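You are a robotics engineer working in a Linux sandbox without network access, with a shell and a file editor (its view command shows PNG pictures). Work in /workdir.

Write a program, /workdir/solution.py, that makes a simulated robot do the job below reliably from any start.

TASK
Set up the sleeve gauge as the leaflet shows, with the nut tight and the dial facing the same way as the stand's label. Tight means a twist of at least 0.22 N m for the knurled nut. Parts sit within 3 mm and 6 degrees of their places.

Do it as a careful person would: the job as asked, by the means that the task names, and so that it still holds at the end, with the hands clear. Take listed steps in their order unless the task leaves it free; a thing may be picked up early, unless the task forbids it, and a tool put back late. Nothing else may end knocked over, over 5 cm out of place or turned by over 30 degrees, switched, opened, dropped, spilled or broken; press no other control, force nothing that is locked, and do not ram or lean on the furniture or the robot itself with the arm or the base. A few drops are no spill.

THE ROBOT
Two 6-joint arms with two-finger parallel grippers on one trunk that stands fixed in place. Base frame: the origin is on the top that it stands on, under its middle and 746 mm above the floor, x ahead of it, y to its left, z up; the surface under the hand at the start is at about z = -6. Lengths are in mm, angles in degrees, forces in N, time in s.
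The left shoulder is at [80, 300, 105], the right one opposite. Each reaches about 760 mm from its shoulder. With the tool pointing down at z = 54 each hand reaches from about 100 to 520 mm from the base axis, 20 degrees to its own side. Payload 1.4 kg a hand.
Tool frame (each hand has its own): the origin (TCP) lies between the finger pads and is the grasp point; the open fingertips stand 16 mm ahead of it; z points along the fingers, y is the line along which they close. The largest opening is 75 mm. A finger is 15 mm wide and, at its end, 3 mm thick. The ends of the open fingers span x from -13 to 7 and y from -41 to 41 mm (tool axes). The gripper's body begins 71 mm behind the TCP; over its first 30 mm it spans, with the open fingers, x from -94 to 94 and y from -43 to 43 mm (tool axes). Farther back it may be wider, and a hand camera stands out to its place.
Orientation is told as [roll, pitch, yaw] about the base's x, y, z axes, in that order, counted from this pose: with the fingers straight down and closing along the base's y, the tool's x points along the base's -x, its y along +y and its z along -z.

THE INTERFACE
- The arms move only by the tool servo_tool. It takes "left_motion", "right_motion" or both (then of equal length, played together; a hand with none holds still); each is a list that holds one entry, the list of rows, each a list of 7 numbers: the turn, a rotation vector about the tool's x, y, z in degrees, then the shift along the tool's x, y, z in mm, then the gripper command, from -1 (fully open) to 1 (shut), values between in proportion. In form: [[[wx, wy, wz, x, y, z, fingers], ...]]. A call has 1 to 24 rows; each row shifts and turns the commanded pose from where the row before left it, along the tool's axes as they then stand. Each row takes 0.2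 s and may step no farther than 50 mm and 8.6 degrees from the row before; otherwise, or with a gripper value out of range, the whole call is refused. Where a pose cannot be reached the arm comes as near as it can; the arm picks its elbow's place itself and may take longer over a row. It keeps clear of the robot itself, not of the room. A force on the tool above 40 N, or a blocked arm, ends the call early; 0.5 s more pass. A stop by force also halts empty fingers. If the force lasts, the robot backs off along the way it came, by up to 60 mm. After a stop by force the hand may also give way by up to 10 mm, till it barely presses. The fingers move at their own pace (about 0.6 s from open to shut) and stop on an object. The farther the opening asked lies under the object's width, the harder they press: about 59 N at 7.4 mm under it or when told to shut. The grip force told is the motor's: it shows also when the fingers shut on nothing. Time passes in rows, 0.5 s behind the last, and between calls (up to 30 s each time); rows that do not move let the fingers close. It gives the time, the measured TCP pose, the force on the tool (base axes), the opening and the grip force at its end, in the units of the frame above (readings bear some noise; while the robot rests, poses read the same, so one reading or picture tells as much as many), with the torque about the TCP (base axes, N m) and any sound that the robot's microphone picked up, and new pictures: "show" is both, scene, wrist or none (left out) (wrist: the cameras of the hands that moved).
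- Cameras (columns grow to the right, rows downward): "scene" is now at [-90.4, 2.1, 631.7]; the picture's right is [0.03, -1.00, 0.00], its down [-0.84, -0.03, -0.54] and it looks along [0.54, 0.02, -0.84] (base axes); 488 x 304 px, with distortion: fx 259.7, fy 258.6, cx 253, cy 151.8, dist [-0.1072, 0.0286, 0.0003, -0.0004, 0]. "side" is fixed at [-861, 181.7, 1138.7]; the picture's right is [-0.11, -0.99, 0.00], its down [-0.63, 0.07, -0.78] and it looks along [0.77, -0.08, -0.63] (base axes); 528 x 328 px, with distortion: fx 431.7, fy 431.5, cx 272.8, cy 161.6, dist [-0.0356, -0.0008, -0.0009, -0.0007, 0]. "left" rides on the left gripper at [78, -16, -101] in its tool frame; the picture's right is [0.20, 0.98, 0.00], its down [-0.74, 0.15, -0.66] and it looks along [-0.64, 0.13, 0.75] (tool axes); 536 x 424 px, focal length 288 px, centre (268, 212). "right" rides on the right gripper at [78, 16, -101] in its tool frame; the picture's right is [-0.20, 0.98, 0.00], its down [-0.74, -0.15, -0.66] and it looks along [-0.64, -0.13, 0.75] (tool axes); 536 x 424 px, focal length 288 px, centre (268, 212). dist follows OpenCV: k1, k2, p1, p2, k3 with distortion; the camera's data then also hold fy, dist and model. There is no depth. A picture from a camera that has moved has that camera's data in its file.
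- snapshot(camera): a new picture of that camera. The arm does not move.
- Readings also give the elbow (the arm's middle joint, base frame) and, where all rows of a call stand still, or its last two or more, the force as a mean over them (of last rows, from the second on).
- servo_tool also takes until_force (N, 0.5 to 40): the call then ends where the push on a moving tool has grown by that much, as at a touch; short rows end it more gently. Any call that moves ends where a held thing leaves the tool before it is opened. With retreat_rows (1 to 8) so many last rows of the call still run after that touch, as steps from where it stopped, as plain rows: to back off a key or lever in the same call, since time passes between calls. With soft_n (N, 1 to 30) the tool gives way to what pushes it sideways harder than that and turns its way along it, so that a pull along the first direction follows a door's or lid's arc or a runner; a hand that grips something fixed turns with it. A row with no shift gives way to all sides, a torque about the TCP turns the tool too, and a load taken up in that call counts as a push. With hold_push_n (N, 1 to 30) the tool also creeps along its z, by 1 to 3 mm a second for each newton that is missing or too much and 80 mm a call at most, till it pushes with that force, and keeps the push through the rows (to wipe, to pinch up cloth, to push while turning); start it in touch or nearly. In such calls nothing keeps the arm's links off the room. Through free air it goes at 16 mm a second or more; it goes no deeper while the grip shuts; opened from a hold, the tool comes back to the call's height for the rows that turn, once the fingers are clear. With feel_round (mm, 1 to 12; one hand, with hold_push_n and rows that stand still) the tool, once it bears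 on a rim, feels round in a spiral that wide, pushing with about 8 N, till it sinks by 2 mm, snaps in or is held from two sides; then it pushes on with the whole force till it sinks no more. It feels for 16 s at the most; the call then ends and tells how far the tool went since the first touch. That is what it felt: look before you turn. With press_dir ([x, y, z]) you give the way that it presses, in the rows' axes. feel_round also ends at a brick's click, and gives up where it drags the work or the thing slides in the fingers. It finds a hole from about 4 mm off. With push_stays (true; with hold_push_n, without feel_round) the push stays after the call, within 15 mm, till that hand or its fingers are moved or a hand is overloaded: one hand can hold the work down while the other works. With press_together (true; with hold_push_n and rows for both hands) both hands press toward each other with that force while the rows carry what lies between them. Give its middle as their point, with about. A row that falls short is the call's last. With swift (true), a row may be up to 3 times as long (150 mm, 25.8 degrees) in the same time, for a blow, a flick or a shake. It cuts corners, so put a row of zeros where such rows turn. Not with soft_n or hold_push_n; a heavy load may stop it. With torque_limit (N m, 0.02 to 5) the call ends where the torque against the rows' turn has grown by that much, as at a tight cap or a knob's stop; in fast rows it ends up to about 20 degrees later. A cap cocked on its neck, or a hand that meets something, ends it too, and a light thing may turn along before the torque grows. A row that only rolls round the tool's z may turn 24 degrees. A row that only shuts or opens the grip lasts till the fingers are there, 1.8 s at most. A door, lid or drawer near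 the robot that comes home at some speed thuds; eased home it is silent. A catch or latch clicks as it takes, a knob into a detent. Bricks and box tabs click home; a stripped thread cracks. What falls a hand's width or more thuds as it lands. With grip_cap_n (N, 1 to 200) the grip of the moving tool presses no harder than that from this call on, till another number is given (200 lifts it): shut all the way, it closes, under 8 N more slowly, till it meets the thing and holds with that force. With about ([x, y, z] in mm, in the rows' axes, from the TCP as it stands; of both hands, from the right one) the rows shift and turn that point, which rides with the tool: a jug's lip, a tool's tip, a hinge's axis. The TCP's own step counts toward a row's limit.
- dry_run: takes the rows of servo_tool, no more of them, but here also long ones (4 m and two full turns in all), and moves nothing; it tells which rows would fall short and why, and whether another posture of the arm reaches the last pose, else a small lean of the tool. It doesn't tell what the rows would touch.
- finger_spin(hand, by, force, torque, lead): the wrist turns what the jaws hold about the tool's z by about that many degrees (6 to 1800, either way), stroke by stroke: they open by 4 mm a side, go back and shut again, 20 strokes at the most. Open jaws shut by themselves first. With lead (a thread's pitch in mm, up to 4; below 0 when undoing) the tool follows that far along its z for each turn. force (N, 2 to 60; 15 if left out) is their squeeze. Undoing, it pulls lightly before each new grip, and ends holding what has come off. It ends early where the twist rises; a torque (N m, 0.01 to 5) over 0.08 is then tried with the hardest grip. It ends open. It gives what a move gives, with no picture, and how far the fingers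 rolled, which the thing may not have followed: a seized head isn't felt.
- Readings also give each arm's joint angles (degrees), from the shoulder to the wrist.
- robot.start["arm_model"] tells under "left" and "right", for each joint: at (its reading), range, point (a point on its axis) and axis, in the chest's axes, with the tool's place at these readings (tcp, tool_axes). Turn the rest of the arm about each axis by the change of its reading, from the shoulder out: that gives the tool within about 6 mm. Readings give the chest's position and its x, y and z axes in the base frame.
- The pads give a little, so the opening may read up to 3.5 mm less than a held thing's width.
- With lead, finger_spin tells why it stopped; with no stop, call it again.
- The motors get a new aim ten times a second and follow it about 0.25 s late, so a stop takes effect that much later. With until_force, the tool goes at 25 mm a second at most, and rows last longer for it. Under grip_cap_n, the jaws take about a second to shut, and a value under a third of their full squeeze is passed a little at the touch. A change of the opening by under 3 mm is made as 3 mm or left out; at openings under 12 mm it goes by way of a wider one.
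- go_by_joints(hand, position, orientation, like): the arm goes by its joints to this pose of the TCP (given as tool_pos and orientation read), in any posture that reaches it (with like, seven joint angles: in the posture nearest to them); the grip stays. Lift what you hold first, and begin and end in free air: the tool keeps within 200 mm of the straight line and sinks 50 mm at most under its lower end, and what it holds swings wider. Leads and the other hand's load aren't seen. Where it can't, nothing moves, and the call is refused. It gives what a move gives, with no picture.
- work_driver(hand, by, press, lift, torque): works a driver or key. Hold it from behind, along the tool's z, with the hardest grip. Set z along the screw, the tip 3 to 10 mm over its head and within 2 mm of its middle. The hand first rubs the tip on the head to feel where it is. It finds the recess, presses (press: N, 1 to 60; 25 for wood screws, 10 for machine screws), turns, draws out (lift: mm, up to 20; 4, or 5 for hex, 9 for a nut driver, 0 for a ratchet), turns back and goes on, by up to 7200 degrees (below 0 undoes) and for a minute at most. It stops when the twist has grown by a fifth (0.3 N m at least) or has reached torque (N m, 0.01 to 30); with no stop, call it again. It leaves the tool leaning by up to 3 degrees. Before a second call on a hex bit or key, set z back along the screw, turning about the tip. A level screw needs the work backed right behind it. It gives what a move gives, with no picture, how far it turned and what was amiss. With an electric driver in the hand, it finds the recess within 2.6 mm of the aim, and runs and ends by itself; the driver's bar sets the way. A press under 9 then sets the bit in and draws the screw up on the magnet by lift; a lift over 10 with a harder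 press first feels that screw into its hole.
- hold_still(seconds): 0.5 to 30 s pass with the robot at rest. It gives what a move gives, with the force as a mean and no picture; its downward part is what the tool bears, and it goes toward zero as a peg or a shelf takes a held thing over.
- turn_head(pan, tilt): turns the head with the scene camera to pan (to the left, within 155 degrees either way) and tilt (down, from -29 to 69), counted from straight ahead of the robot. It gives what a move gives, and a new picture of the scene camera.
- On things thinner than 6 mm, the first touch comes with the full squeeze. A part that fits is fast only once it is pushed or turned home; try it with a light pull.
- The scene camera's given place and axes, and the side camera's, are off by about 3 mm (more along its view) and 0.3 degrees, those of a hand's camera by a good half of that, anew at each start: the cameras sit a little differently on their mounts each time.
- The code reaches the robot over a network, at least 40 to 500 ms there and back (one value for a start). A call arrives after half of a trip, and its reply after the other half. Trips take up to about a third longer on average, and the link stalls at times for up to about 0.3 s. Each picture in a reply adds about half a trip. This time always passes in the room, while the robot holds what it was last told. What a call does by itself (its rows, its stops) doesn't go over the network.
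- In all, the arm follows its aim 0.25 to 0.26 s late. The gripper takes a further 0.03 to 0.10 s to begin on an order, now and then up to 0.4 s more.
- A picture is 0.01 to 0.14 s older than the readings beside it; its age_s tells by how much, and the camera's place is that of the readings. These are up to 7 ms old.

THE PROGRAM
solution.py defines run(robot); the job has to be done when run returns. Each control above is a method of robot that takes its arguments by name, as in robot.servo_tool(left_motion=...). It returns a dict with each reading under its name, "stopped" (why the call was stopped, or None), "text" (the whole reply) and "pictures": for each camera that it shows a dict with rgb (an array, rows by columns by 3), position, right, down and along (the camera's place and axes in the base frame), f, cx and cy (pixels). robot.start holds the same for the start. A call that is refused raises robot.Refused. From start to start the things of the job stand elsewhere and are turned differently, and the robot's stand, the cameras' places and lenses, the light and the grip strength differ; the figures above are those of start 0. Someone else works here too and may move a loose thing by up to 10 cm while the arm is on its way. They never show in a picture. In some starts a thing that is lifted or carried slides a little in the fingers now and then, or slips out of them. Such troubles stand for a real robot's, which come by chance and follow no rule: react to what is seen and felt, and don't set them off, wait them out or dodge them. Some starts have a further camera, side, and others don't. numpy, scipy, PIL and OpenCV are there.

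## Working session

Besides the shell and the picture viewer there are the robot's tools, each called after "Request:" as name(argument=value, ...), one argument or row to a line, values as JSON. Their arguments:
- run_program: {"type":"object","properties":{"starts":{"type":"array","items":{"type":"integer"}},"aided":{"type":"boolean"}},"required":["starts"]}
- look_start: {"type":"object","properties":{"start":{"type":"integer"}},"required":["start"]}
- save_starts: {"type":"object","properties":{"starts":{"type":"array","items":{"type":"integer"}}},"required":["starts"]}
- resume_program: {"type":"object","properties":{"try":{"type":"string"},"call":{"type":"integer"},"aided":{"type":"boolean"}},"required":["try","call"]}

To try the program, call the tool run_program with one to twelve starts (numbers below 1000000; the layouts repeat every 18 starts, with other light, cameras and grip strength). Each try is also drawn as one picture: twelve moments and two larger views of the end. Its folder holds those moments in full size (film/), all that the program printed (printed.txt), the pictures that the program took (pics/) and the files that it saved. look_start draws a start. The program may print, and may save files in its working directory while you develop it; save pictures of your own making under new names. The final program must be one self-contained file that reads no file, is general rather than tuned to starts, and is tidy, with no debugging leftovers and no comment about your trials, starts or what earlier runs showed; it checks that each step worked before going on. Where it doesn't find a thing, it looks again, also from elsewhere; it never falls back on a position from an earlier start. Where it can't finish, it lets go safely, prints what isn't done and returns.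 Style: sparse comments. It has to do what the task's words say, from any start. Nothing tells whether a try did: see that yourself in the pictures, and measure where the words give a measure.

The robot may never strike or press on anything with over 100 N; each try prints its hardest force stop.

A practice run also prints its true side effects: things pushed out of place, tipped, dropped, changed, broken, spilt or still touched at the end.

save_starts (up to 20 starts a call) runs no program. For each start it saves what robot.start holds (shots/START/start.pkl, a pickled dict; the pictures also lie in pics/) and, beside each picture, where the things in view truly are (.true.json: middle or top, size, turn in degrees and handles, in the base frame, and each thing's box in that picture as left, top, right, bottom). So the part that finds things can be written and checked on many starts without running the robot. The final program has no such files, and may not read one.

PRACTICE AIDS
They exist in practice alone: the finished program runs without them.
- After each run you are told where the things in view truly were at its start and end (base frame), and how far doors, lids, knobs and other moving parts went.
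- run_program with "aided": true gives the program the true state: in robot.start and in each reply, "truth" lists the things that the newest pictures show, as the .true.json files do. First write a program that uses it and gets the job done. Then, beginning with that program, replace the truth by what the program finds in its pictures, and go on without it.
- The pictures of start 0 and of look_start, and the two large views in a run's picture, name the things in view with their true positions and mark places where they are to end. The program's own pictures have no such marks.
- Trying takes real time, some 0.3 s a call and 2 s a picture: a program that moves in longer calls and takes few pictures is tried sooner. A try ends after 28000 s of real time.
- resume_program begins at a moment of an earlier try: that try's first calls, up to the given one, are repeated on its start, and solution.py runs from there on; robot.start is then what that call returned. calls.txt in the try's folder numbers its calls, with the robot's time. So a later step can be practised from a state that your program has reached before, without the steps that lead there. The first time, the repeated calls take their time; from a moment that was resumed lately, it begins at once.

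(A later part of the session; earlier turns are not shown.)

```bash
cd /workdir && ls && ls src dev && wc -l src/*.py
```

```text
dev
pics
runs
shots
solution.py
src
start0
v
dev:
b
bundle.py
c1.py
c10.py
c11.py
c12.py
c13.py
c14.py
c15.py
c2.py
c3.pkl
c3.py
c3_020_start11.pkl
c3_020_start8.pkl
c3_11.pkl
c4.py
c5.py
c6.py
c7.py
c8.py
c9.py
crops.py
d1.py
d2.py
ed.py
f1.py
g1.py
g10.py
g11.py
g2.py
g3.py
g4.py
g5.py
g6.py
g7.py
g8.py
g9.py
guard.npy
hold
hv.py
hv2.py
hv3.py
hv4.py
j.py
jt.py
jt2.py
jt3.py
kin0.py
kin1.py
lag.py
lag2.py
lag3.py
lag4.py
lag5.py
lags.pkl
lib.py
mont.py
n
nut1.py
p1.py
p2.py
p3.py
p4.py
p5.py
p6.py
pp.pkl
pp2.pkl
pp3.pkl
pv.py
q.py
rp.py
s
s1.py
s13.pkl
seat
sl.py
sol_v1.py
st.pkl
st.py
st2.pkl
stP.pkl
stand0.py
sv.py
sv2.py
sv3.py
sv4.py
sv5.py
sv6.py
sv7.py
sv8.py
t1.py
t10.py
t2.py
t3.py
t4.py
t5.py
t6.py
t7.py
t8.py
t9.py
tile.py
tune.py
vl.py
x_arm.py
x_cal.py
x_collect.py
x_collect2.py
x_fric.py
x_grip.py
x_log.py
x_probe.py
x_pulse.py
x_replay.py
x_survey.py
x_t1.py

src:
a_geom.py
b_shape.py
c_parts.py
d_vision.py
e_rig.py
f_arm.py
g_room.py
h_scene.py
i_job.py
j_job.py
  140 src/a_geom.py
  111 src/b_shape.py
  191 src/c_parts.py
  187 src/d_vision.py
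  149 src/e_rig.py
  177 src/f_arm.py
  127 src/g_room.py
  385 src/h_scene.py
  245 src/i_job.py
  187 src/j_job.py
 1899 total
```

```bash
cd /workdir && cat src/i_job.py src/j_job.py
```

```text
# ---------------------------------------------------------------- handling

GAPE = 16


class Site:
    """A place for a part: `seat` in the frame of the thing `base`, or on the table if there is none.
    The part meets it `entry` above the seat, and is let go `drop` above it."""

    def __init__(self, base, seat, entry=0.0, drop=0.0, cost=0.0):
        self.base, self.seat, self.entry, self.drop, self.cost = base, seat, entry, drop, cost
        self.lift = max(entry + 14, 32)

    @property
    def T(self):
        return self.base.T @ self.seat if self.base else self.seat


class Handling(Scene):
    """Taking parts and putting them down."""

    def in_seat(self, part, T):
        seat = part.home
        miss = min((gap(seat @ like, T) for like in part.alike), key=norm)
        if part.round:
            miss[:3] -= seat[:3, 2] * (miss[:3] @ seat[:3, 2])
        return norm(miss[3:]) < 2.3 and norm(miss[:3] / [8, 8, 4]) < 1

    def stopovers(self, part):
        """Free places where a part can be laid down and taken anew."""
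        free = cv2.distanceTransform((self.bare & ~self.taken(part)).astype(np.uint8), cv2.DIST_L2, 5) * 3
        reach = np.sort([norm(TABLE[..., :2] - arm.base[:2, 3], axis=2) for arm in self.arms], 0)
        merit = np.minimum(free - min(part.radius, 40) - 15, 40) * (abs(reach[0] - 345) < 125) / (1 + reach[1] / 200)
        rests = [rest for rest in part.rests if apply(rest, part.shape.corners)[:, 2].min() < 0.1]
        sites = []
        for _ in range(8):
            if merit.max() > 0:
                spot = TABLE.reshape(-1, 3)[merit.argmax()].astype(float)
                merit *= norm(TABLE - spot, axis=2) > 100
                sites += [Site(None, flat(spot, yaw) @ rest, cost=2.0 * (k > 0))
                          for k, rest in enumerate(rests) for yaw in part.headings(rest) if yaw % 30 == 0]
        sites = [site for site in sites
                 if sample(free, (apply(site.T, part.shape.corners) - TABLE[0, 0])[:, 1::-1] / 3).min() > 12]
        if part is self.dial:
            holes = [(self.holder, (-35, 0, 63), 5.0), (self.beam, part.seat[:3, 3], 3.0)][:1 + (self.beam in self.fitted)]
            sites += [Site(base, flat(at, yaw) @ spin(X, 90), part.entry, cost=cost)
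                      for base, at, cost in holes if base.T is not None for yaw in every(10)]
        return sites

    def plan(self, part, goals):
        """The next carry on the cheapest way to a goal: arm, grasp, site, and how the part is
        counted among its like poses at either end."""
        rooms = [self.room(arm, part) for arm in self.arms]
        sites, table = [], []
        for more in (lambda: [Site(None, part.T, cost=np.inf), *goals], lambda: self.stopovers(part)):
            for site in more():
                sites.append(site)
                table.append([room.stations(arm, up(site.drop) @ site.T @ part.alike, part.grasps, part.widths, site.lift)
                              for arm, room in zip(self.arms, rooms)])
            costs, extra = np.min(table, 2), np.array([site.cost for site in sites])
            ahead = np.where([site in goals for site in sites], 0, np.inf)
            for _ in range(4):
                onward = costs + (ahead + extra)[:, None, None]
                total = costs + onward.min(0) + part.costs + 4
                ahead = np.minimum(ahead, total.min((1, 2)))
            if ahead[0] < 15:
                break
        if not np.isfinite(ahead[0]):
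            return None
        a, g = np.unravel_index(total[0].argmin(), total[0].shape)
        n = onward[:, a, g].argmin()
        note(f'  plan {part.name} {self.arms[a].hand} grasp {g} site {n} cost {ahead[0]:.1f} pick {costs[0, a, g]:.1f} put {costs[n, a, g]:.1f}')
        return self.arms[a], g, sites[n], *(part.alike[table[k][a][:, g].argmin()] for k in (0, n))

    @staticmethod
    def hover(arm, tool):
        return next((height for height in (55, 44) if arm.reach(up(height) @ tool)[1] > 3), 32)

    def approves(self, arm, tool, lift):
        """Whether the robot is willing to come down to a pose."""
        above, down = arm.posture(up(np.array([lift, 0])) @ tool)
        with contextlib.suppress(Setback):
            if arm.permits([*self.room(arm).route(arm, above), down]):
                return True
        arm.bar(down)
        return False

    def fetch(self, part, goals):
        """Takes a part by a plan that the robot approves of; gives the arm, the site and the like pose."""
        for _ in range(12):
            if (plan := self.plan(part, goals)) is None:
                break
            arm, g, site, taken_as, put_as = plan
            self.park(self.other(arm))
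            arm.grip(part.widths[g] + GAPE)
            start, end = part.T @ taken_as @ part.grasps[g], site.T @ put_as @ part.grasps[g]
            if self.approves(arm, start, self.hover(arm, start)) and self.approves(arm, end, site.lift):
                self.take(arm, part, g, taken_as)
                return arm, site, put_as
        raise OutOfReach(f'the {part.name} cannot be taken where it lies')

    def make_room(self, part):
        """Lays aside a loose part that is close to this one."""
        def distance(other):
            return norm((other.T - part.T)[:2, 3])
        loose = [p for p in self.parts if p is not part and p.T is not None and p not in self.fitted]
        for neighbour in sorted(loose, key=distance):
            if distance(neighbour) < 150:
                with contextlib.suppress(OutOfReach):
                    self.find(neighbour)
                    sites = [site for site in self.stopovers(neighbour) if distance(site) > 180]
                    return self.place(*self.fetch(neighbour, sites))

    def approach(self, arm, part, grasp):
        """Brings the open fingers round a part, looking on the way; gives the part's pose."""
        hover = self.hover(arm, part.T @ grasp)
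        self.move(arm, arm.posture(up(hover) @ part.T @ grasp))
        for height in (hover / 2, 4):
            T = self.sight(self.look(arm), part)
            if T is None:
                raise Setback(f'the {part.name} has been moved')
            arm.glide(up(height) @ T @ grasp)
        arm.settle(T @ grasp)
        return T

    def take(self, arm, part, g, like):
        grasp, width = like @ part.grasps[g], part.widths[g]
        T = self.approach(arm, part, grasp)
        held = inv(T @ like) @ arm.tool @ pose(p=PAD)
        meant = part.grasps[g] @ pose(p=PAD)
        note('  grasp miss', gap(T @ grasp, arm.tool), 'tilt', angle(arm.tool[:3, 2], -Z).round())
        arm.grip(0)
        note('  width', arm.width)
        if abs(arm.width + 1 - width) > 4:
            arm.grip(width + GAPE)
            raise Setback(f'the fingers did not close on the {part.name}')
        # Closing fingers square the part up and centre it between them.
        across = meant[:3, 1]
        held = nudge(held, np.r_[np.degrees(np.cross(held[:3, 1], across)), across * ((meant - held)[:3, 3] @ across)])
        if part.level and norm((T - self.stand.T)[:2, 3]) > 90:
            part.origins = [Site(None, T, drop=1.0, cost=-0.5)]
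        arm.load, arm.hold, arm.girth, part.T = part, pose(p=PAD) @ inv(held), arm.width, None
        self.withdraw(arm)

    def check_hold(self, arm, view):
        """Measures how the part sits in the fingers."""
        tool, part = arm.tool, arm.load
        axes = np.kron(np.eye(2), tool[:3, :3])
        firm, slid = (axes * np.square(spread) @ axes.T for spread in ([0.5, 0.9, 0.5, 0.7, 0.3, 0.7], [1, 6, 1, 4, 0.4, 4]))
        fits = [Fit([view], part.shape, tool @ arm.hold, spread, self.others(part), reach)
                for spread, reach in ((firm, 6), (slid, 16))]
        moved = fits[1].score > fits[0].score + 0.06
        note('    hold', part.name, f'{fits[0].score:.2f} n{fits[0].count}', gap(arm.hold, inv(tool) @ fits[0].T), *[f'SLID {fits[1].score:.2f}', gap(arm.hold, inv(tool) @ fits[1].T)] * int(moved))
        arm.hold = inv(tool) @ fits[int(moved)].blend(view, tool @ arm.hold, slid if moved else firm)
        if part in (self.nut, self.dial) and self.vote(view, part, tool @ arm.hold) < -1.5:
            arm.hold = arm.hold @ OVER
            raise Setback(f'the {part.name} is held the wrong way round')

    def line_up(self, arm, site, like, aside):
        """Brings the held part just above its site; gives the tool's pose for the seat and the part's foot."""
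        for height in (site.entry + 7, site.entry + 3)[:1 + bool(site.base)]:
            view = self.look(arm)
            self.check_hold(arm, view)
            base = self.sight(view, site.base) if site.base else None
            T = pose(p=aside) @ (site.T if base is None else base @ site.seat) @ like
            tool = T @ inv(arm.hold)
            foot = apply(inv(tool), np.r_[T[:2, 3], apply(T, arm.load.shape.corners)[:, 2].min()])
            note('    off', gap(up(height) @ T, arm.tool @ arm.hold))
            arm.settle(up(height) @ tool, foot, 0.6 if site.base else 1.5)
        return tool, foot

    def lower(self, arm, tool, foot, bottom):
        """Lowers the held part step by step; gives the height at which it stopped."""
        def height():
            return (apply(arm.tool, foot) - apply(tool, foot))[2]
        level = height()
        while height() > bottom + 0.7 and level > height() - 6:
            level = min(level - (2.5 if level > bottom + 2 else 1.5), height() - 1)
            arm.correct(up(level) @ tool, foot)
            fine(f'      level {level:.1f}', apply(arm.tool, foot) - apply(tool, foot), gap(tool, arm.tool)[:3], np.array(arm.reply[arm.hand + '_force']))
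        return height()

    def put(self, arm, site, like):
        self.move(arm, arm.posture(up(site.lift) @ site.T @ like @ inv(arm.hold)))
        for aside in [np.zeros(3)] * 2 + list(circle(1.3, 5)):
            tool, foot = self.line_up(arm, site, like, aside)
            left = self.lower(arm, tool, foot, site.drop)
            note('  lowered', arm.load.name, f'{left - site.drop:.1f}', apply(arm.tool, foot) - apply(tool, foot), 'tilt', angle(arm.tool[:3, 2], -Z).round())
            if left < site.drop + np.clip(site.entry / 3, 3, 9):
                if site.drop:
                    arm.settle(up(site.drop) @ tool, foot, 0.8)
                return
            note('  BLOCKED')
            arm.glide(up(max(4, site.entry + 7 - left)) @ arm.tool)
        raise Setback(f'the {arm.load.name} does not go in')

    def release(self, arm, T):
        arm.relax()
        arm.load.T, arm.load.level, arm.load = T, True, None
        arm.grip(arm.width + GAPE)
        self.withdraw(arm)

    def place(self, arm, site, like):
        self.put(arm, site, like)
        self.release(arm, site.T)

    def set_aside(self, arm):
        """Puts down what the hand holds, wherever that is easiest."""
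        part, room, options = arm.load, self.room(arm), []
        for site in self.stopovers(part) + part.origins:
            costs = room.stations(arm, site.T @ part.alike, inv(arm.hold)[None], np.array([arm.width]), site.lift, 1)
            options.append((costs.min() + 10 * site.cost, site, part.alike[costs.argmin()]))
        cost, site, like = min(options, key=lambda option: option[0], default=(np.inf, None, None))
        if not np.isfinite(cost):
            raise Setback(f'there is no place to put the {part.name} down')
        self.place(arm, site, like)

    def recover(self):
        """After a setback, gets the hands empty and out in the open."""
        for arm in self.arms:
            if arm.load:
                with contextlib.suppress(Setback):
                    arm.grip(0)
            if not arm.parked and self.room(arm).clearance(arm, arm.q[None])[0] < 20:
                arm.relax()
                if not arm.load and arm.width > arm.opening + 2:
                    arm.grip(arm.width + GAPE)
                self.withdraw(arm)
            arm.regain()
            if arm.load:
                self.set_aside(arm)

    def withdraw(self, arm):
        """Takes the hand straight up, or back along its fingers, as far as it may go."""
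        tool = arm.tool
        for back, length in itertools.product((0, 0.5, 2), (48, 32, 20)):
            goal = pose(p=length * unit(Z - back * tool[:3, 2])) @ tool
            q, room = arm.reach(goal)
            if room > 0 and arm.reach(tool)[1] > -3:
                if arm.permits([np.clip(q + arm.trim + arm.DRAG * np.sign(q - arm.q), *arm.limits)]):
                    return arm.glide(goal)
        if arm.permits([q := arm.q - 6 * np.eye(6)[1]]):
            arm.follow([q], 0.4)


# ----------------------------------------------------------------- the job

PITCH, TIGHT = 1.75, 0.4  # the twist that is read includes some friction of the joints


class Job(Handling):
    """The leaflet's steps, each one checked and tried again if need be."""

    troubled = False

    def seated(self, part, views):
        """Whether the views show a part in its seat, rather than somewhere near it."""
        seat, others = part.home, self.others(part)
        fit = Fit(views, part.shape, seat, [0.02, 0.02, 2, 2, 2, 0.1], others)
        rival = max((Fit(views, part.shape, up(h) @ seat, [3] * 6, others, 12) for h in (0, 6)), key=lambda f: f.score)
        note('  seated', part.name, f'{fit.score:.2f} n{fit.count}', gap(seat, fit.T)[2:], f'{rival.score:.2f}', gap(seat, rival.T))
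        part.level = fit.score > 0.25 and self.in_seat(part, (rival if rival.score > fit.score + 0.12 else fit).T)
        part.T = fit.T if part.level else rival.T
        return part.level

    def views_of(self, part):
        """Two views of a part's seat, each placed by the part's base as it shows there."""
        views = [self.look(arm) for arm in self.arms if not arm.parked]
        views += self.inspect(part.home[:3, 3], 200, 2 - len(views), earlier=views)
        seen = [(view, inv(T) @ view.T) for view in views if (T := self.sight(view, part.base)) is not None]
        for view, eye in seen:
            view.T = part.base.T @ eye
        return views

    def confirm(self, part):
        views = self.views_of(part)
        if self.seated(part, views) and part is self.dial and self.turned_over(views, part, part.T):
            part.T = part.T @ OVER
        return part.level and self.in_seat(part, part.T)

    def about_stud(self, tool, degrees):
        axis = self.nut.home
        return axis @ spin(Z, degrees) @ inv(axis) @ tool

    def arc(self, arm, room, tool, lift):
        """How far the tool can swing about the stud either way, at this height and lifted."""
        yaws = np.arange(-235, 236, 5)
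        (q, low), (_, high) = (arm.reach(self.about_stud(up(h) @ tool, yaws)) for h in (0, lift))
        free = room.clearances(arm, np.nan_to_num(q), 50)
        good = (low > 4) & (high > 3) & (free[:, 6:].min(1) > 0) & (free[:, 30:].min(1) > 10)
        runs = ndimage.label(good | (yaws == 0))[0]
        return yaws[runs == runs[yaws == 0]][[0, -1]]

    def stroke(self, arm, start, degrees, step):
        """Turns the held nut clockwise; tells whether it came tight."""
        for turns in np.linspace(0, degrees, 4 * (degrees // step + 1) + 1)[1:].reshape(-1, 4):
            arm.trail(up(-turns * PITCH / 360) @ self.about_stud(start, -turns), 1)
            if arm.twist > TIGHT:
                arm.send([arm.aim] * 4)
            (note if arm.twist > 0.2 else fine)('      twist', turns[-1], arm.twist, arm.aim - arm.q, arm.reply[f'{arm.hand}_gripper_force'])
            if tight := arm.twist > TIGHT:
                break
        arm.relax()
        return tight

    def start_nut(self, arm, site, like):
        """Presses the nut on the stud and turns it, till it stands a light pull; gives how far it was turned."""
        low, high = self.arc(arm, self.room(arm), site.T @ like @ inv(arm.hold), site.lift)
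        high = min(high - 5, max(0, low + 160))
        span, like = max(0, high - low - 5), spin(Z, high) @ like
        for _ in range(6):
            self.put(arm, site, like)
            self.stroke(arm, up(-3) @ site.T @ like @ inv(arm.hold), span, 15)
            height = arm.tool[2, 3]
            arm.settle(up(9) @ arm.tool, tolerance=3.5, tries=3)
            note('  pull', span, f'{arm.tool[2, 3] - height:.1f}', np.array(arm.reply[arm.hand + '_force']), gap(site.T, arm.tool @ arm.hold)[3:])
            if arm.tool[2, 3] < height + 4.4:
                break
            arm.glide(up(8) @ arm.tool)
        self.release(arm, site.T)
        return span

    def run_nut_down(self, turned):
        nut, seat, options = self.nut, self.nut.home, []
        for arm in self.arms:
            room = self.room(arm, nut)
            costs = room.stations(arm, seat @ nut.alike, nut.grasps, nut.widths, 30)
            for g in np.flatnonzero(np.isfinite(costs.min(0)) & (nut.costs == 0)):
                tool = seat @ nut.alike[costs[:, g].argmin()] @ nut.grasps[g]
                low, high = self.arc(arm, room, tool, 30)
                span = min(high - low - 5, 180)
                options.append((span - 5 * costs[:, g].min(), span, arm, self.about_stud(tool, (low + high + span) / 2)))
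        _, span, arm, tool = max(options, key=lambda option: option[0], default=(0, 0, None, None))
        if span < 15:
            raise Setback('there is no room to turn the nut')
        note('  strokes', arm.hand, span, 'tilt', angle(tool[:3, 2], -Z).round(), 'first', turned)
        self.park(self.other(arm))
        arm.grip(52)
        self.move(arm, arm.posture(up(30) @ tool))
        tight = 0
        while (left := nut.entry - turned * PITCH / 360) > -6:
            start, nut.T, nut.level = up(max(0, left)) @ tool, up(max(0, left)) @ seat, False
            arm.settle(start)
            arm.grip(28)
            if abs(arm.width - 35) > 3:
                break
            tight = tight + 1 if self.stroke(arm, up(-1) @ arm.tool, span, 21 if left > 2 else 7) else 0
            arm.grip(52)
            if tight == 2:
                note('  tight after', turned)
                return self.withdraw(arm)
            back = (heading(start[:3, 1]) - heading(arm.tool[:3, 1]) + 30) % 360 - 30
            arm.trail(self.about_stud(start, np.linspace(-back, 0, 30)), 1)
            turned += back
        raise Setback('the nut does not come tight')

    def attempt(self, part):
        """One carry of a part toward its seat; tells whether it is seated after that."""
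        goal = Site(part.base, part.seat, part.entry, part.drop)
        if part is self.nut:
            goal = Site(self.stand, up(part.entry) @ part.seat, 2)
        elif part.T is not None and not part.level and norm((part.T - goal.T)[:2, 3]) < 40 and self.confirm(part):
            return True
        self.find(part)
        offset = (part.T - goal.T)[:3, 3]
        if part is self.nut and norm(offset[:2]) < 3 and angle(part.T[:3, 2], Z) < 12:
            self.run_nut_down(-offset[2] * 360 / PITCH)
        elif self.in_seat(part, part.T):
            return True
        else:
            try:
                arm, site, like = self.fetch(part, [goal])
            except OutOfReach:
                self.make_room(part)
                raise
            if part is self.nut and site is goal:
                self.run_nut_down(self.start_nut(arm, site, like))
            else:
                self.place(arm, site, like)
            if site is not goal:
                return False
        return self.confirm(part)

    def persist(self, step, *arguments, tries=10):
        """Repeats a step until it tells of success, getting over setbacks in between."""
        for _ in range(tries):
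            try:
                if self.troubled:
                    self.recover()
                self.troubled = False
                if step(*arguments):
                    return True
            except (Setback, self.robot.Refused) as trouble:
                print(f'Setback: {trouble}'[:70])
                note('SETBACK', trouble)
                self.troubled = True
        return False

    def assemble(self):
        if not self.persist(self.survey, tries=3):
            return
        for part in self.parts:
            if part.T is None:
                self.persist(self.find, part, tries=1)
        for part in self.parts:
            note('==', part.name)
            if part is self.beam and not self.persist(self.confirm, self.sleeve, tries=3):
                if not self.persist(self.attempt, self.sleeve, tries=4):
                    return self.fitted.remove(self.sleeve)
            if part is self.dial:
                self.persist(self.confirm, self.beam, tries=2)
            if not self.persist(self.attempt, part):
                return
            self.fitted.append(part)

    def stand_back(self):
        self.recover()
        for arm in self.arms:
            self.park(arm)
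        return True


def run(robot):
    job = Job(robot)
    job.assemble()
    clear = job.persist(job.stand_back, tries=3)
    if missing := [part.name for part in job.parts if part not in job.fitted]:
        print('Not done:', ', '.join(missing))
    else:
        print('The gauge is set up.' if clear else 'The gauge is set up, but the hands are not clear of it.')
```

```bash
cd /workdir && cat src/c_parts.py src/g_room.py
```

```text
def stand_shape():
    """Origin on the plate's top, x toward the pin, the label toward -y."""
    shape = box(0, 0, 209.6, 119.5, -20.3, -1.6)
    shape.edges[:, 12] = 0.15
    for x, y in itertools.product((-93, 93), (-48, 48)):
        shape += prism(circle(5.4, 6), 0, 4).moved(flat((x, y, 0), 30))
    for yaw, (at, half) in zip(every(90), [(22.6, 8), (28.6, 15)] * 2):
        stop = prism([(at, 0), (at + 7.8, 0), (at + 7.8, 6), (at + 1.8, 6), (at, 2.5)], -half, half)
        shape += stop.moved(flat((-50, 0, 0), yaw) @ spin(X, 90))
    shape += lathe((0, 0), (9.9, 0), (9.9, 64.2), (8.2, 66.7), (5.6, 66.7), (5.6, 80.5), (5, 82.2),
                   (0, 82.2)).moved(shift(25, 0, 0))
    return shape + lathe((0, 0), (4.85, 0), (4.85, 67.7), (2.8, 71), (0, 71)).moved(shift(75, 0, 0))


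def vee_shape():
    outline = [(-22, -15), (0, -15), (22, -15), (22, 15), (13.9, 15), (0, 1), (-13.9, 15), (-22, 15)]
    return prism(outline, -27.9, 27.9, [[0, 1, 5, 6, 7], [1, 2, 3, 4, 5]]).moved(spin(X, 90))


def sleeve_shape():
    shape = lathe((7.4, -39.9), (10.9, -39.9), (11.57, -39.1), (11.57, 39.1), (10.9, 39.9), (7.4, 39.9),
                  tones=(0, 0, -1, 0, 0, 0))
    shape.edges[abs(shape.edges[:, 2]) < 39.5, 12] = 0
    return shape


def arm_shape():
    ring = circle(17.85, 40)
    shape = prism(np.r_[np.roll(ring, 10, 0)[:21] + X * 50, ring[10:31] - X * 75], -5.8, 5.8)
    return shape + (hole(0, 10.5, -5.8, 5.8) + hole(50, 5.3, -5.8, 5.8) + hole(-75, 4.6, -5.8, 5.8)).stressed()


def nut_shape():
    """The hub is below; it is mostly the bore's rims that tell which way up the nut lies."""
    shape = lathe((6.9, -8.8), (13.2, -8.8), (13.2, -4.4), (16.8, -4.4), (17.7, -3.5), (17.7, 7.9), (16.8, 8.8),
                  (6.3, 8.8))
    shape.edges[:, 12:14] *= np.interp(norm(shape.edges[:, :2], axis=1), (7, 13.2, 16.5), (3, 0.3, 1))[:, None]
    return shape


def dial_shape():
    """The face looks along z and the stem points along -y."""
    case = lathe((0, -9), (25, -9), (26.7, -6.9), (26.7, 8.3), (24.6, 9), (1.5, 9), (0, 9),
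                 tones=(-1, -1, -1, -1, 1, -1, 0))
    stem = lathe((0, 26), (7.9, 26), (7.9, 33), (3.6, 33), (3.6, 48), (1.4, 49.3), (1.4, 54.5), (0, 54.5))
    cap = lathe((0, 27), (2.3, 27), (2.3, 35.3), (0, 35.3))
    return case + (stem.moved(spin(X, 90)) + cap.moved(spin(X, -90))).stressed()


def leaflet_shape():
    """A board that leans back along y; its solids are steps under it."""
    corners = np.array([[-210, -96, 2], [210, -96, 2], [210, 66, 264], [-210, 66, 264]], float)
    face = unit(np.cross(X, corners[2] - corners[1]))
    edges = sum((edge(p, q, -face, face) for p, q in zip(corners, np.roll(corners, -1, 0))), [])
    steps = np.linspace(corners[1], corners[2], 13)
    return Shape(edges, [box(0, (a[1] + 97) / 2, 420, 97 - a[1], a[2], b[2]).solids[0]
                         for a, b in zip(steps, steps[1:])])


STAND, LEAFLET = stand_shape(), leaflet_shape()
HOLDER = (box(-35, 0, 70, 70, 0, 29.8) + box(35, 0, 70, 69.3, 0, 10.5) + hole(-35, 4.4, 0, 29.8)
          + lathe((0, 10.5), (10, 10.5), (10, 22), (4.5, 22), (4.5, 26), (0, 26)).moved(shift(40, 0, 0)))
REST = box(0, 0, 50, 60, 0, 9) + box(0, 0, 24, 60, 9, 21.5)
PLATE = 22
FINGERTIP = np.array([[7, 0, 16], [-4, 0, 16], [-14, 0, 9], [-31, 0, -12]], float)
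PAD = np.array([-0.5, 0, 9])


def grips(across, down, width, depth, middle=(0, 0, 0), cost=0.0, leans=range(-48, 49, 6)):
    """Grasps that close along one direction and reach to a depth past the middle along another."""
    found = []
    for side, lean in itertools.product((1, -1), leans):
        R = turn(across * lean) @ np.c_[np.cross(across * side, down), across * side, down]
        lowest = ((FINGERTIP[:3] - PAD) @ R.T @ down).max()
        found.append((pose(R, middle + down * (depth - lowest) - R @ PAD), width, cost))
    return found


def upended(*turns):
    return np.array([pose(turn(t)) for t in ((0, 0, 0), *turns)])


class Thing:
    """Something on the table; T is its pose once it is known."""

    def __init__(self, name, shape, colour, alike=upended(), rests=upended()):
        self.name, self.shape, self.colour, self.alike = name, shape, colour, alike
        self.rests = [up(-apply(R, shape.corners)[:, 2].min()) @ R for R in rests]
        self.radius = norm(shape.corners, axis=1).max()
        self.inside = 0.8 * shape.edges[::len(shape.edges) // 60, :3] + 0.2 * shape.edges[:, :3].mean(0)
        self.mark, self.level = Landmark(None), True

    def headings(self, rest):
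        """The headings that tell apart for this way of lying."""
        same = ((rest @ self.alike @ inv(rest))[:, 2, 2] > 0.999).sum()
        return np.arange(0, 360 / same, 5 if self.radius > 60 else 10)

    @property
    def T(self):
        return self.mark.T

    @T.setter
    def T(self, T):
        self.mark = Landmark(T)


class Part(Thing):
    """A part of the gauge: it goes in by `entry` to its seat on `base`, and is let go `drop` above it."""

    def __init__(self, name, mass, shape, colour, alike, rests, grasps, seat, entry, drop=0.0):
        super().__init__(name, shape, colour, alike, rests)
        self.grasps, self.widths, self.costs = map(np.array, zip(*grasps))
        self.mass, self.seat, self.entry, self.drop = mass, seat, entry, drop
        self.round, self.base, self.origins = len(alike) > 4, None, []

    @property
    def home(self):
        return self.base.T @ self.seat


def catalogue():
    """The parts in the leaflet's order."""
    round_ = spin(Z, every(10))
    reversible = np.r_[round_, round_ @ spin(X, 180)]
    vee = Part('vee block', 0.43, vee_shape(), 'steel', upended(Z * 180), upended(X * 90, Y * 90, X * 180),
               grips(X, -Z, 44, 4) + grips(X, -Z, 44, 7, cost=2, leans=every(15))
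               + grips(Y, -Z, 56, 13, cost=3, leans=every(5)) + grips(Y, -Z, 56, 7, X * 14, 4, every(7.5)),
               shift(-50, 0, 15), 6)
    sleeve = Part('sleeve', 0.17, sleeve_shape(), 'black', reversible, upended(X * 90)[::-1],
                  grips(X, Y, 24, 3.2, leans=range(-66, 67, 6)), shift(-50, 0, 33) @ spin(X, 90), 6, 3)
    spacer = Part('spacer', 0.26, tube(10.5, 16.3, -27.1, 26.9), 'brass', reversible, upended(X * 90),
                  grips(X, -Z, 34, -3) + grips(X, -Z, 34, -3, cost=1, leans=(-60, -54, 54, 60)),
                  shift(25, 0, 27.5), 82)
    arm = Part('gauge arm', 0.14, arm_shape(), 'red', upended(X * 180), upended(),
               sum((grips(Y, -Z, 36, 3, X * x, cost) for x, cost in ((5, 0), (-15, 0.5), (25, 1.5), (-40, 3))), []),
               shift(25, 0, 61), 27)
    washer = Part('washer', 0.03, tube(6.6, 15.5, -2.6, 2.2), 'steel', reversible, upended(),
                  grips(X, -Z, 32, 4) + grips(X, -Z, 32, 1.8, cost=1), shift(25, 0, 70), 15, 2)
    nut = Part('nut', 0.1, nut_shape(), 'black', round_, upended(X * 180, X * 90),
               grips(X, -Z, 36, 4) + grips(X, Y, 36, 6, cost=2) + grips(X, Z, 36, 6, cost=2), shift(25, 0, 82), 9)
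    rim = sum((grips(turn(Z * a) @ X, down, 54, 6, cost=abs(a) / 12, leans=range(-42, 43, 6))
               for a in (0, -35, 35) for down in (Z, -Z)), [])
    dial = Part('dial', 0.12, dial_shape(), 'dial', upended(), upended(Y * 180),
                rim + grips(Z, -Y, 18, 0, leans=range(-45, 46, 9)), shift(-75, 0, 39) @ spin(X, 90), 22)
    sleeve.rests.insert(0, up(29) @ spin(X, 90))
    washer.rests.insert(0, up(25))
    return [vee, sleeve, spacer, arm, washer, nut, dial]


# ------------------------------------------------------------ robot models

def mirrored(points, opening):
    points = np.array(points, float)
    points[:, 1] += opening / 2
    other = points.copy()
    other[:, 1] *= -1
    return [points, other]


def finger_outline():
    """What a hand camera sees of its open fingers."""
    a, b = mirrored([(-48.7, 2.2, -33.2), (-31.3, 1.2, -12.2), (-13, 0.3, 8.8), (-4.1, 0, 15.8), (6.1, 0, 15.8),
                     (6.1, 2.8, 15.8), (6.4, 5.05, 2.2), (6.4, 7.45, -11.2), (6.4, 15.4, -30.2)], 75)
    return Shape(sum((edge(p, q, -Z, Z, 0, -1) for line in (a, b[::-1]) for p, q in zip(line, line[1:])), []), [])


def hand_solids(opening):
    tip = [(7, 0, 16), (7, 2.8, 16), (-4, 0, 16), (-4, 2.8, 16), (-13, 0, 9), (-13, 4, 9)]
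    knee = [(7, 1, -11), (7, 7.5, -11), (-31, 1, -11), (-31, 7.5, -11)]
    root = [(x, y, z) for x, z in ((7, -52), (-62, -52), (7, -70), (-90, -70)) for y in (3, 24)]
    return mirrored(tip + knee, opening) + mirrored(knee + root, opening) + box(-44, 0, 102, 90, -101, -61).solids


def hand_balls(opening, out):
    """Balls (x, y, z, radius) that fill the hand, the six at the fingertips first."""
    tips = [(5.5, 1.5, 14.5, 1.5), (-3, 1.5, 14.5, 1.5), (-12, 1.5, 8, 1.5)]
    finger = [(x, y, z, r) for xs, y, z, r in (((4, -7, -17), 2.5, 1, 3.5), ((3, -11, -25), 4, -11, 6),
                                               ((0, -18, -36), 8, -28, 10), ((-3, -25, -47), 12, -46, 14),
                                               ((-4, -28, -52, -80), 13, -68, 17)) for x in xs]
    body = [(x, y, -82, 26) for x in (-12, -44, -76) for y in (-26, 0, 26)]
    body += [(-44, 0, -120, 42), (-44, 0, -166, 50)]
    camera = [(78, -16 * out, -106, 29), (50, -10 * out, -118, 20), (20, 0, -120, 20)]
    return np.vstack(mirrored(tips, opening) + mirrored(finger, opening) + [body, camera])


FINGERS = finger_outline()
LINK_BALLS = {1: [(0, 0, z, 48) for z in range(44, 265, 44)],
              2: [(x, 0, 60, 48) for x in range(45, 246, 40)], 3: [(0, 0, -40, 50)]}
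MAST = [tube(0, radius, 0, top).solids[0] + X * x for radius, top, x in ((58, 75, -40), (30, 230, -52), (30, 400, -85))]


# ---------------------------------------------------------------- planning

PARK = np.array([30, -30, 12, -6, 0, 0.0])
GUARD = 16  # the robot keeps about this far from itself


class Room:
    """Distance to the nearest obstacle; solids count from their top down to the table."""

    CORNER, CELL, FAR = np.array([-330, -780, 0]), 3, 78

    def __init__(self, solids, balls=(), within=None, margin=0):
        self.field = np.full((420, 520, 190), self.FAR, np.uint8) if within is None else within.field.copy()
        for solid in solids:
            low, block = self.window(solid.min(0) * [1, 1, 0] - margin, solid.max(0) + margin)
            free = np.ones(block.shape[:2], np.uint8)
            if block.size:
                cells = np.rint((solid - self.CORNER) / self.CELL - low).astype(np.int32)
                cv2.fillConvexPoly(free, cv2.convexHull(cells[:, [1, 0]].copy()), 0)
                aside = cv2.distanceTransform(free, cv2.DIST_L2, 5).clip(0, 99) * self.CELL
                above = (np.arange(block.shape[2], dtype=np.float32) * self.CELL - float(solid[:, 2].max())).clip(0)
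                distance = np.sqrt(aside[..., None] ** 2 + above ** 2) + 0.5 - margin
                np.minimum(block, distance.clip(0), out=block, casting='unsafe')
        for centre, radius in zip(*balls):
            low, block = self.window(centre - radius, centre + radius)
            cells = np.ogrid[tuple(map(slice, block.shape))]
            square = sum((i * self.CELL + d).astype(np.float32) ** 2 for i, d in zip(cells, self.CORNER + low * self.CELL - centre))
            np.minimum(block, (np.sqrt(square) - float(radius)).clip(0), out=block, casting='unsafe')

    def window(self, low, high):
        low, high = (((p - self.CORNER) / self.CELL).astype(int).clip(0) for p in (low - self.FAR, high + self.FAR))
        return low, self.field[tuple(map(slice, low, high))]

    def distance(self, points):
        cells = np.rint((points - self.CORNER) / self.CELL).astype(int)
        return self.field.ravel()[np.ravel_multi_index(np.moveaxis(cells, -1, 0), self.field.shape, 'clip')]

    def clearances(self, arm, q, opening):
        """Free space round each of the arm's balls in these postures."""
        centres, radii = arm.balls(q, opening)
        free = np.minimum(self.distance(centres), centres[..., 2]) - radii
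        hand = slice(len(hand_balls(0, 0)))
        local = apply(inv(arm.frames(q)[1]), centres[:, hand])
        local[..., 2] -= local[..., 2].clip(0, LINKS[2, 2])
        from_upper_arm = norm(local, axis=-1) - radii[hand] - 48
        from_upper_arm[:, :-3] -= GUARD
        free[:, hand] = np.minimum(free[:, hand], from_upper_arm)
        return free

    def clearance(self, arm, q):
        free = self.clearances(arm, q, arm.width).min(1)
        if arm.load:
            points = apply(arm.frames(q)[-1] @ arm.hold, arm.load.shape.edges[::len(arm.load.shape.edges) // 90, :3])
            free = np.minimum(free, np.minimum(self.distance(points), points[..., 2]).min(1))
        return free

    def route(self, arm, goal):
        """The shortest of some ways to a posture that stays clear of everything."""
        start, rise = arm.q, -np.eye(6)[1]
        ends = [(start + rise * a, goal + rise * b) for a, b in itertools.product((0, 5, 12, 22, 35), repeat=2)]
        tucked = [np.r_[q[0], PARK[1:4], 0, q[5]] for q in (start, (start + goal) / 2, goal)]
        rng = np.random.default_rng(0)
        detours = [[], tucked[1:2], tucked[::2]] + [[q] for q in tucked[1] + rng.normal(size=(12, 6)) * 22]
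        routes = [np.array([start, a, *detour, b, goal]) for a, b in ends for detour in detours]
        routes.sort(key=lambda r: norm(np.diff(r, axis=0), axis=1).sum())
        margins, tight = self.clearance(arm, np.array([start, goal])), []
        known = len(arm.barred)
        for route in routes:
            path = filled(route, 1.5)
            if arm.room(route[1:]).min() < min(0, arm.room(start)) or arm.risk(path, known).max() > 0.8:
                continue
            needed = np.minimum(margins - 3 + norm(path[:, None] - [start, goal], axis=2), 22).min(1)
            spare = (self.clearance(arm, path) - needed).min()
            if spare >= 0 and arm.permits(route[1:]):
                return route[1:]
            if -4 < spare < 0:
                tight.append((spare, route[1:]))
        for _, route in sorted(tight, key=lambda option: -option[0])[:4]:
            if arm.permits(route):
                return route
        arm.bar(goal)
        raise Setback(f'there is no clear way for the {arm.hand} arm')

    def vantage(self, arm, point, distance, earlier=(), axis=None):
        """The cost and posture of a good look at a point: unlike the earlier ones, and aslant to an axis."""
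        azimuth, tilt, roll, stretch = np.random.default_rng(0).uniform((0, 0, 0, 0.9), (360, 60, 360, 1.4), (5000, 4)).T
        tools = spin(Z, azimuth) @ spin(Y, tilt) @ spin(Z, roll) @ pose(DOWN)
        sight = apply(tools, [unit([-0.45, 0.1 * arm.out, 0.9])])[:, 0]
        eyes = point - sight * distance * stretch[:, None]
        tools[:, :3, 3] = eyes - (tools @ arm.camera)[:, :3, 3]
        q, room = arm.reach(tools)
        cost = norm((q - arm.q) * [1, 1, 1, 1, 1, 0.5], axis=1) / 90 + (angle(sight, -Z) / 35) ** 4 + 2 * stretch
        for T in earlier:
            cost += 2 * np.exp(-(angle(sight, point - T[:3, 3]) / 30) ** 2) + 0.4 * (tools @ arm.camera)[:, :3, 0] @ T[:3, 0]
        if axis is not None:
            cost += ((abs(sight @ axis) - 0.77) / 0.11) ** 2
        rays = point - sight[:, None] * np.linspace(70, distance * 0.9, 10)[:, None]
        cost += 0.2 * (25.0 - self.distance(rays).min(1)).clip(0) + 10 * arm.risk(q)
        good = np.flatnonzero(room > 4)
        good = good[self.clearances(arm, q[good], 75).min(1) > 25] if len(good) else good
        if not len(good):
            return np.inf, None
        best = good[cost[good].argmin()]
        return cost[best], q[best]

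    def stations(self, arm, poses, grasps, widths, lift, margin=3.0):
        """Cost (poses by grasps) of holding a part there, with room to come straight down by lift."""
        tools = poses[:, None] @ grasps
        cost = np.full(tools.shape[:2], np.inf)
        for width in np.unique(widths):
            where = np.nonzero((tools[..., 2, 2] < -0.25) & (abs(tools[..., 2, 1]) < 0.6) & (widths == width))
            q, room = arm.reach(up(np.array([0, lift]))[:, None] @ tools[where])
            room = room.min(0)
            where, q, room = tuple(w[room > margin] for w in where), q[0, room > margin], room[room > margin]
            if not len(room):
                continue
            T = tools[where]
            free = self.clearances(arm, q, min(width + 12, 75))
            tips, rest = free[:, :6].min(1), free[:, 6:].min(1)
            floor = apply(T, FINGERTIP)[..., 2].min(1) - abs(T[:, 2, 1]) * (width / 2 + 6)
            value = ((angle(T[:, :3, 2], -Z) / 30) ** 2 + (T[:, 2, 1] / 0.2) ** 2 + 1.5 * np.exp((margin - room) / 4)
                     + 4 * np.exp(-rest / 5) + np.exp(-tips / 3) + (q[:, 4] / 65) ** 6 + (q[:, 2].clip(None, 0) / 55) ** 6
                     + 12 * arm.risk(q))
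            cost[where] = np.where((floor > margin / 2 - 1) & (tips > margin / 2 - 2.6) & (rest > margin - 3), value, np.inf)
        return cost
```

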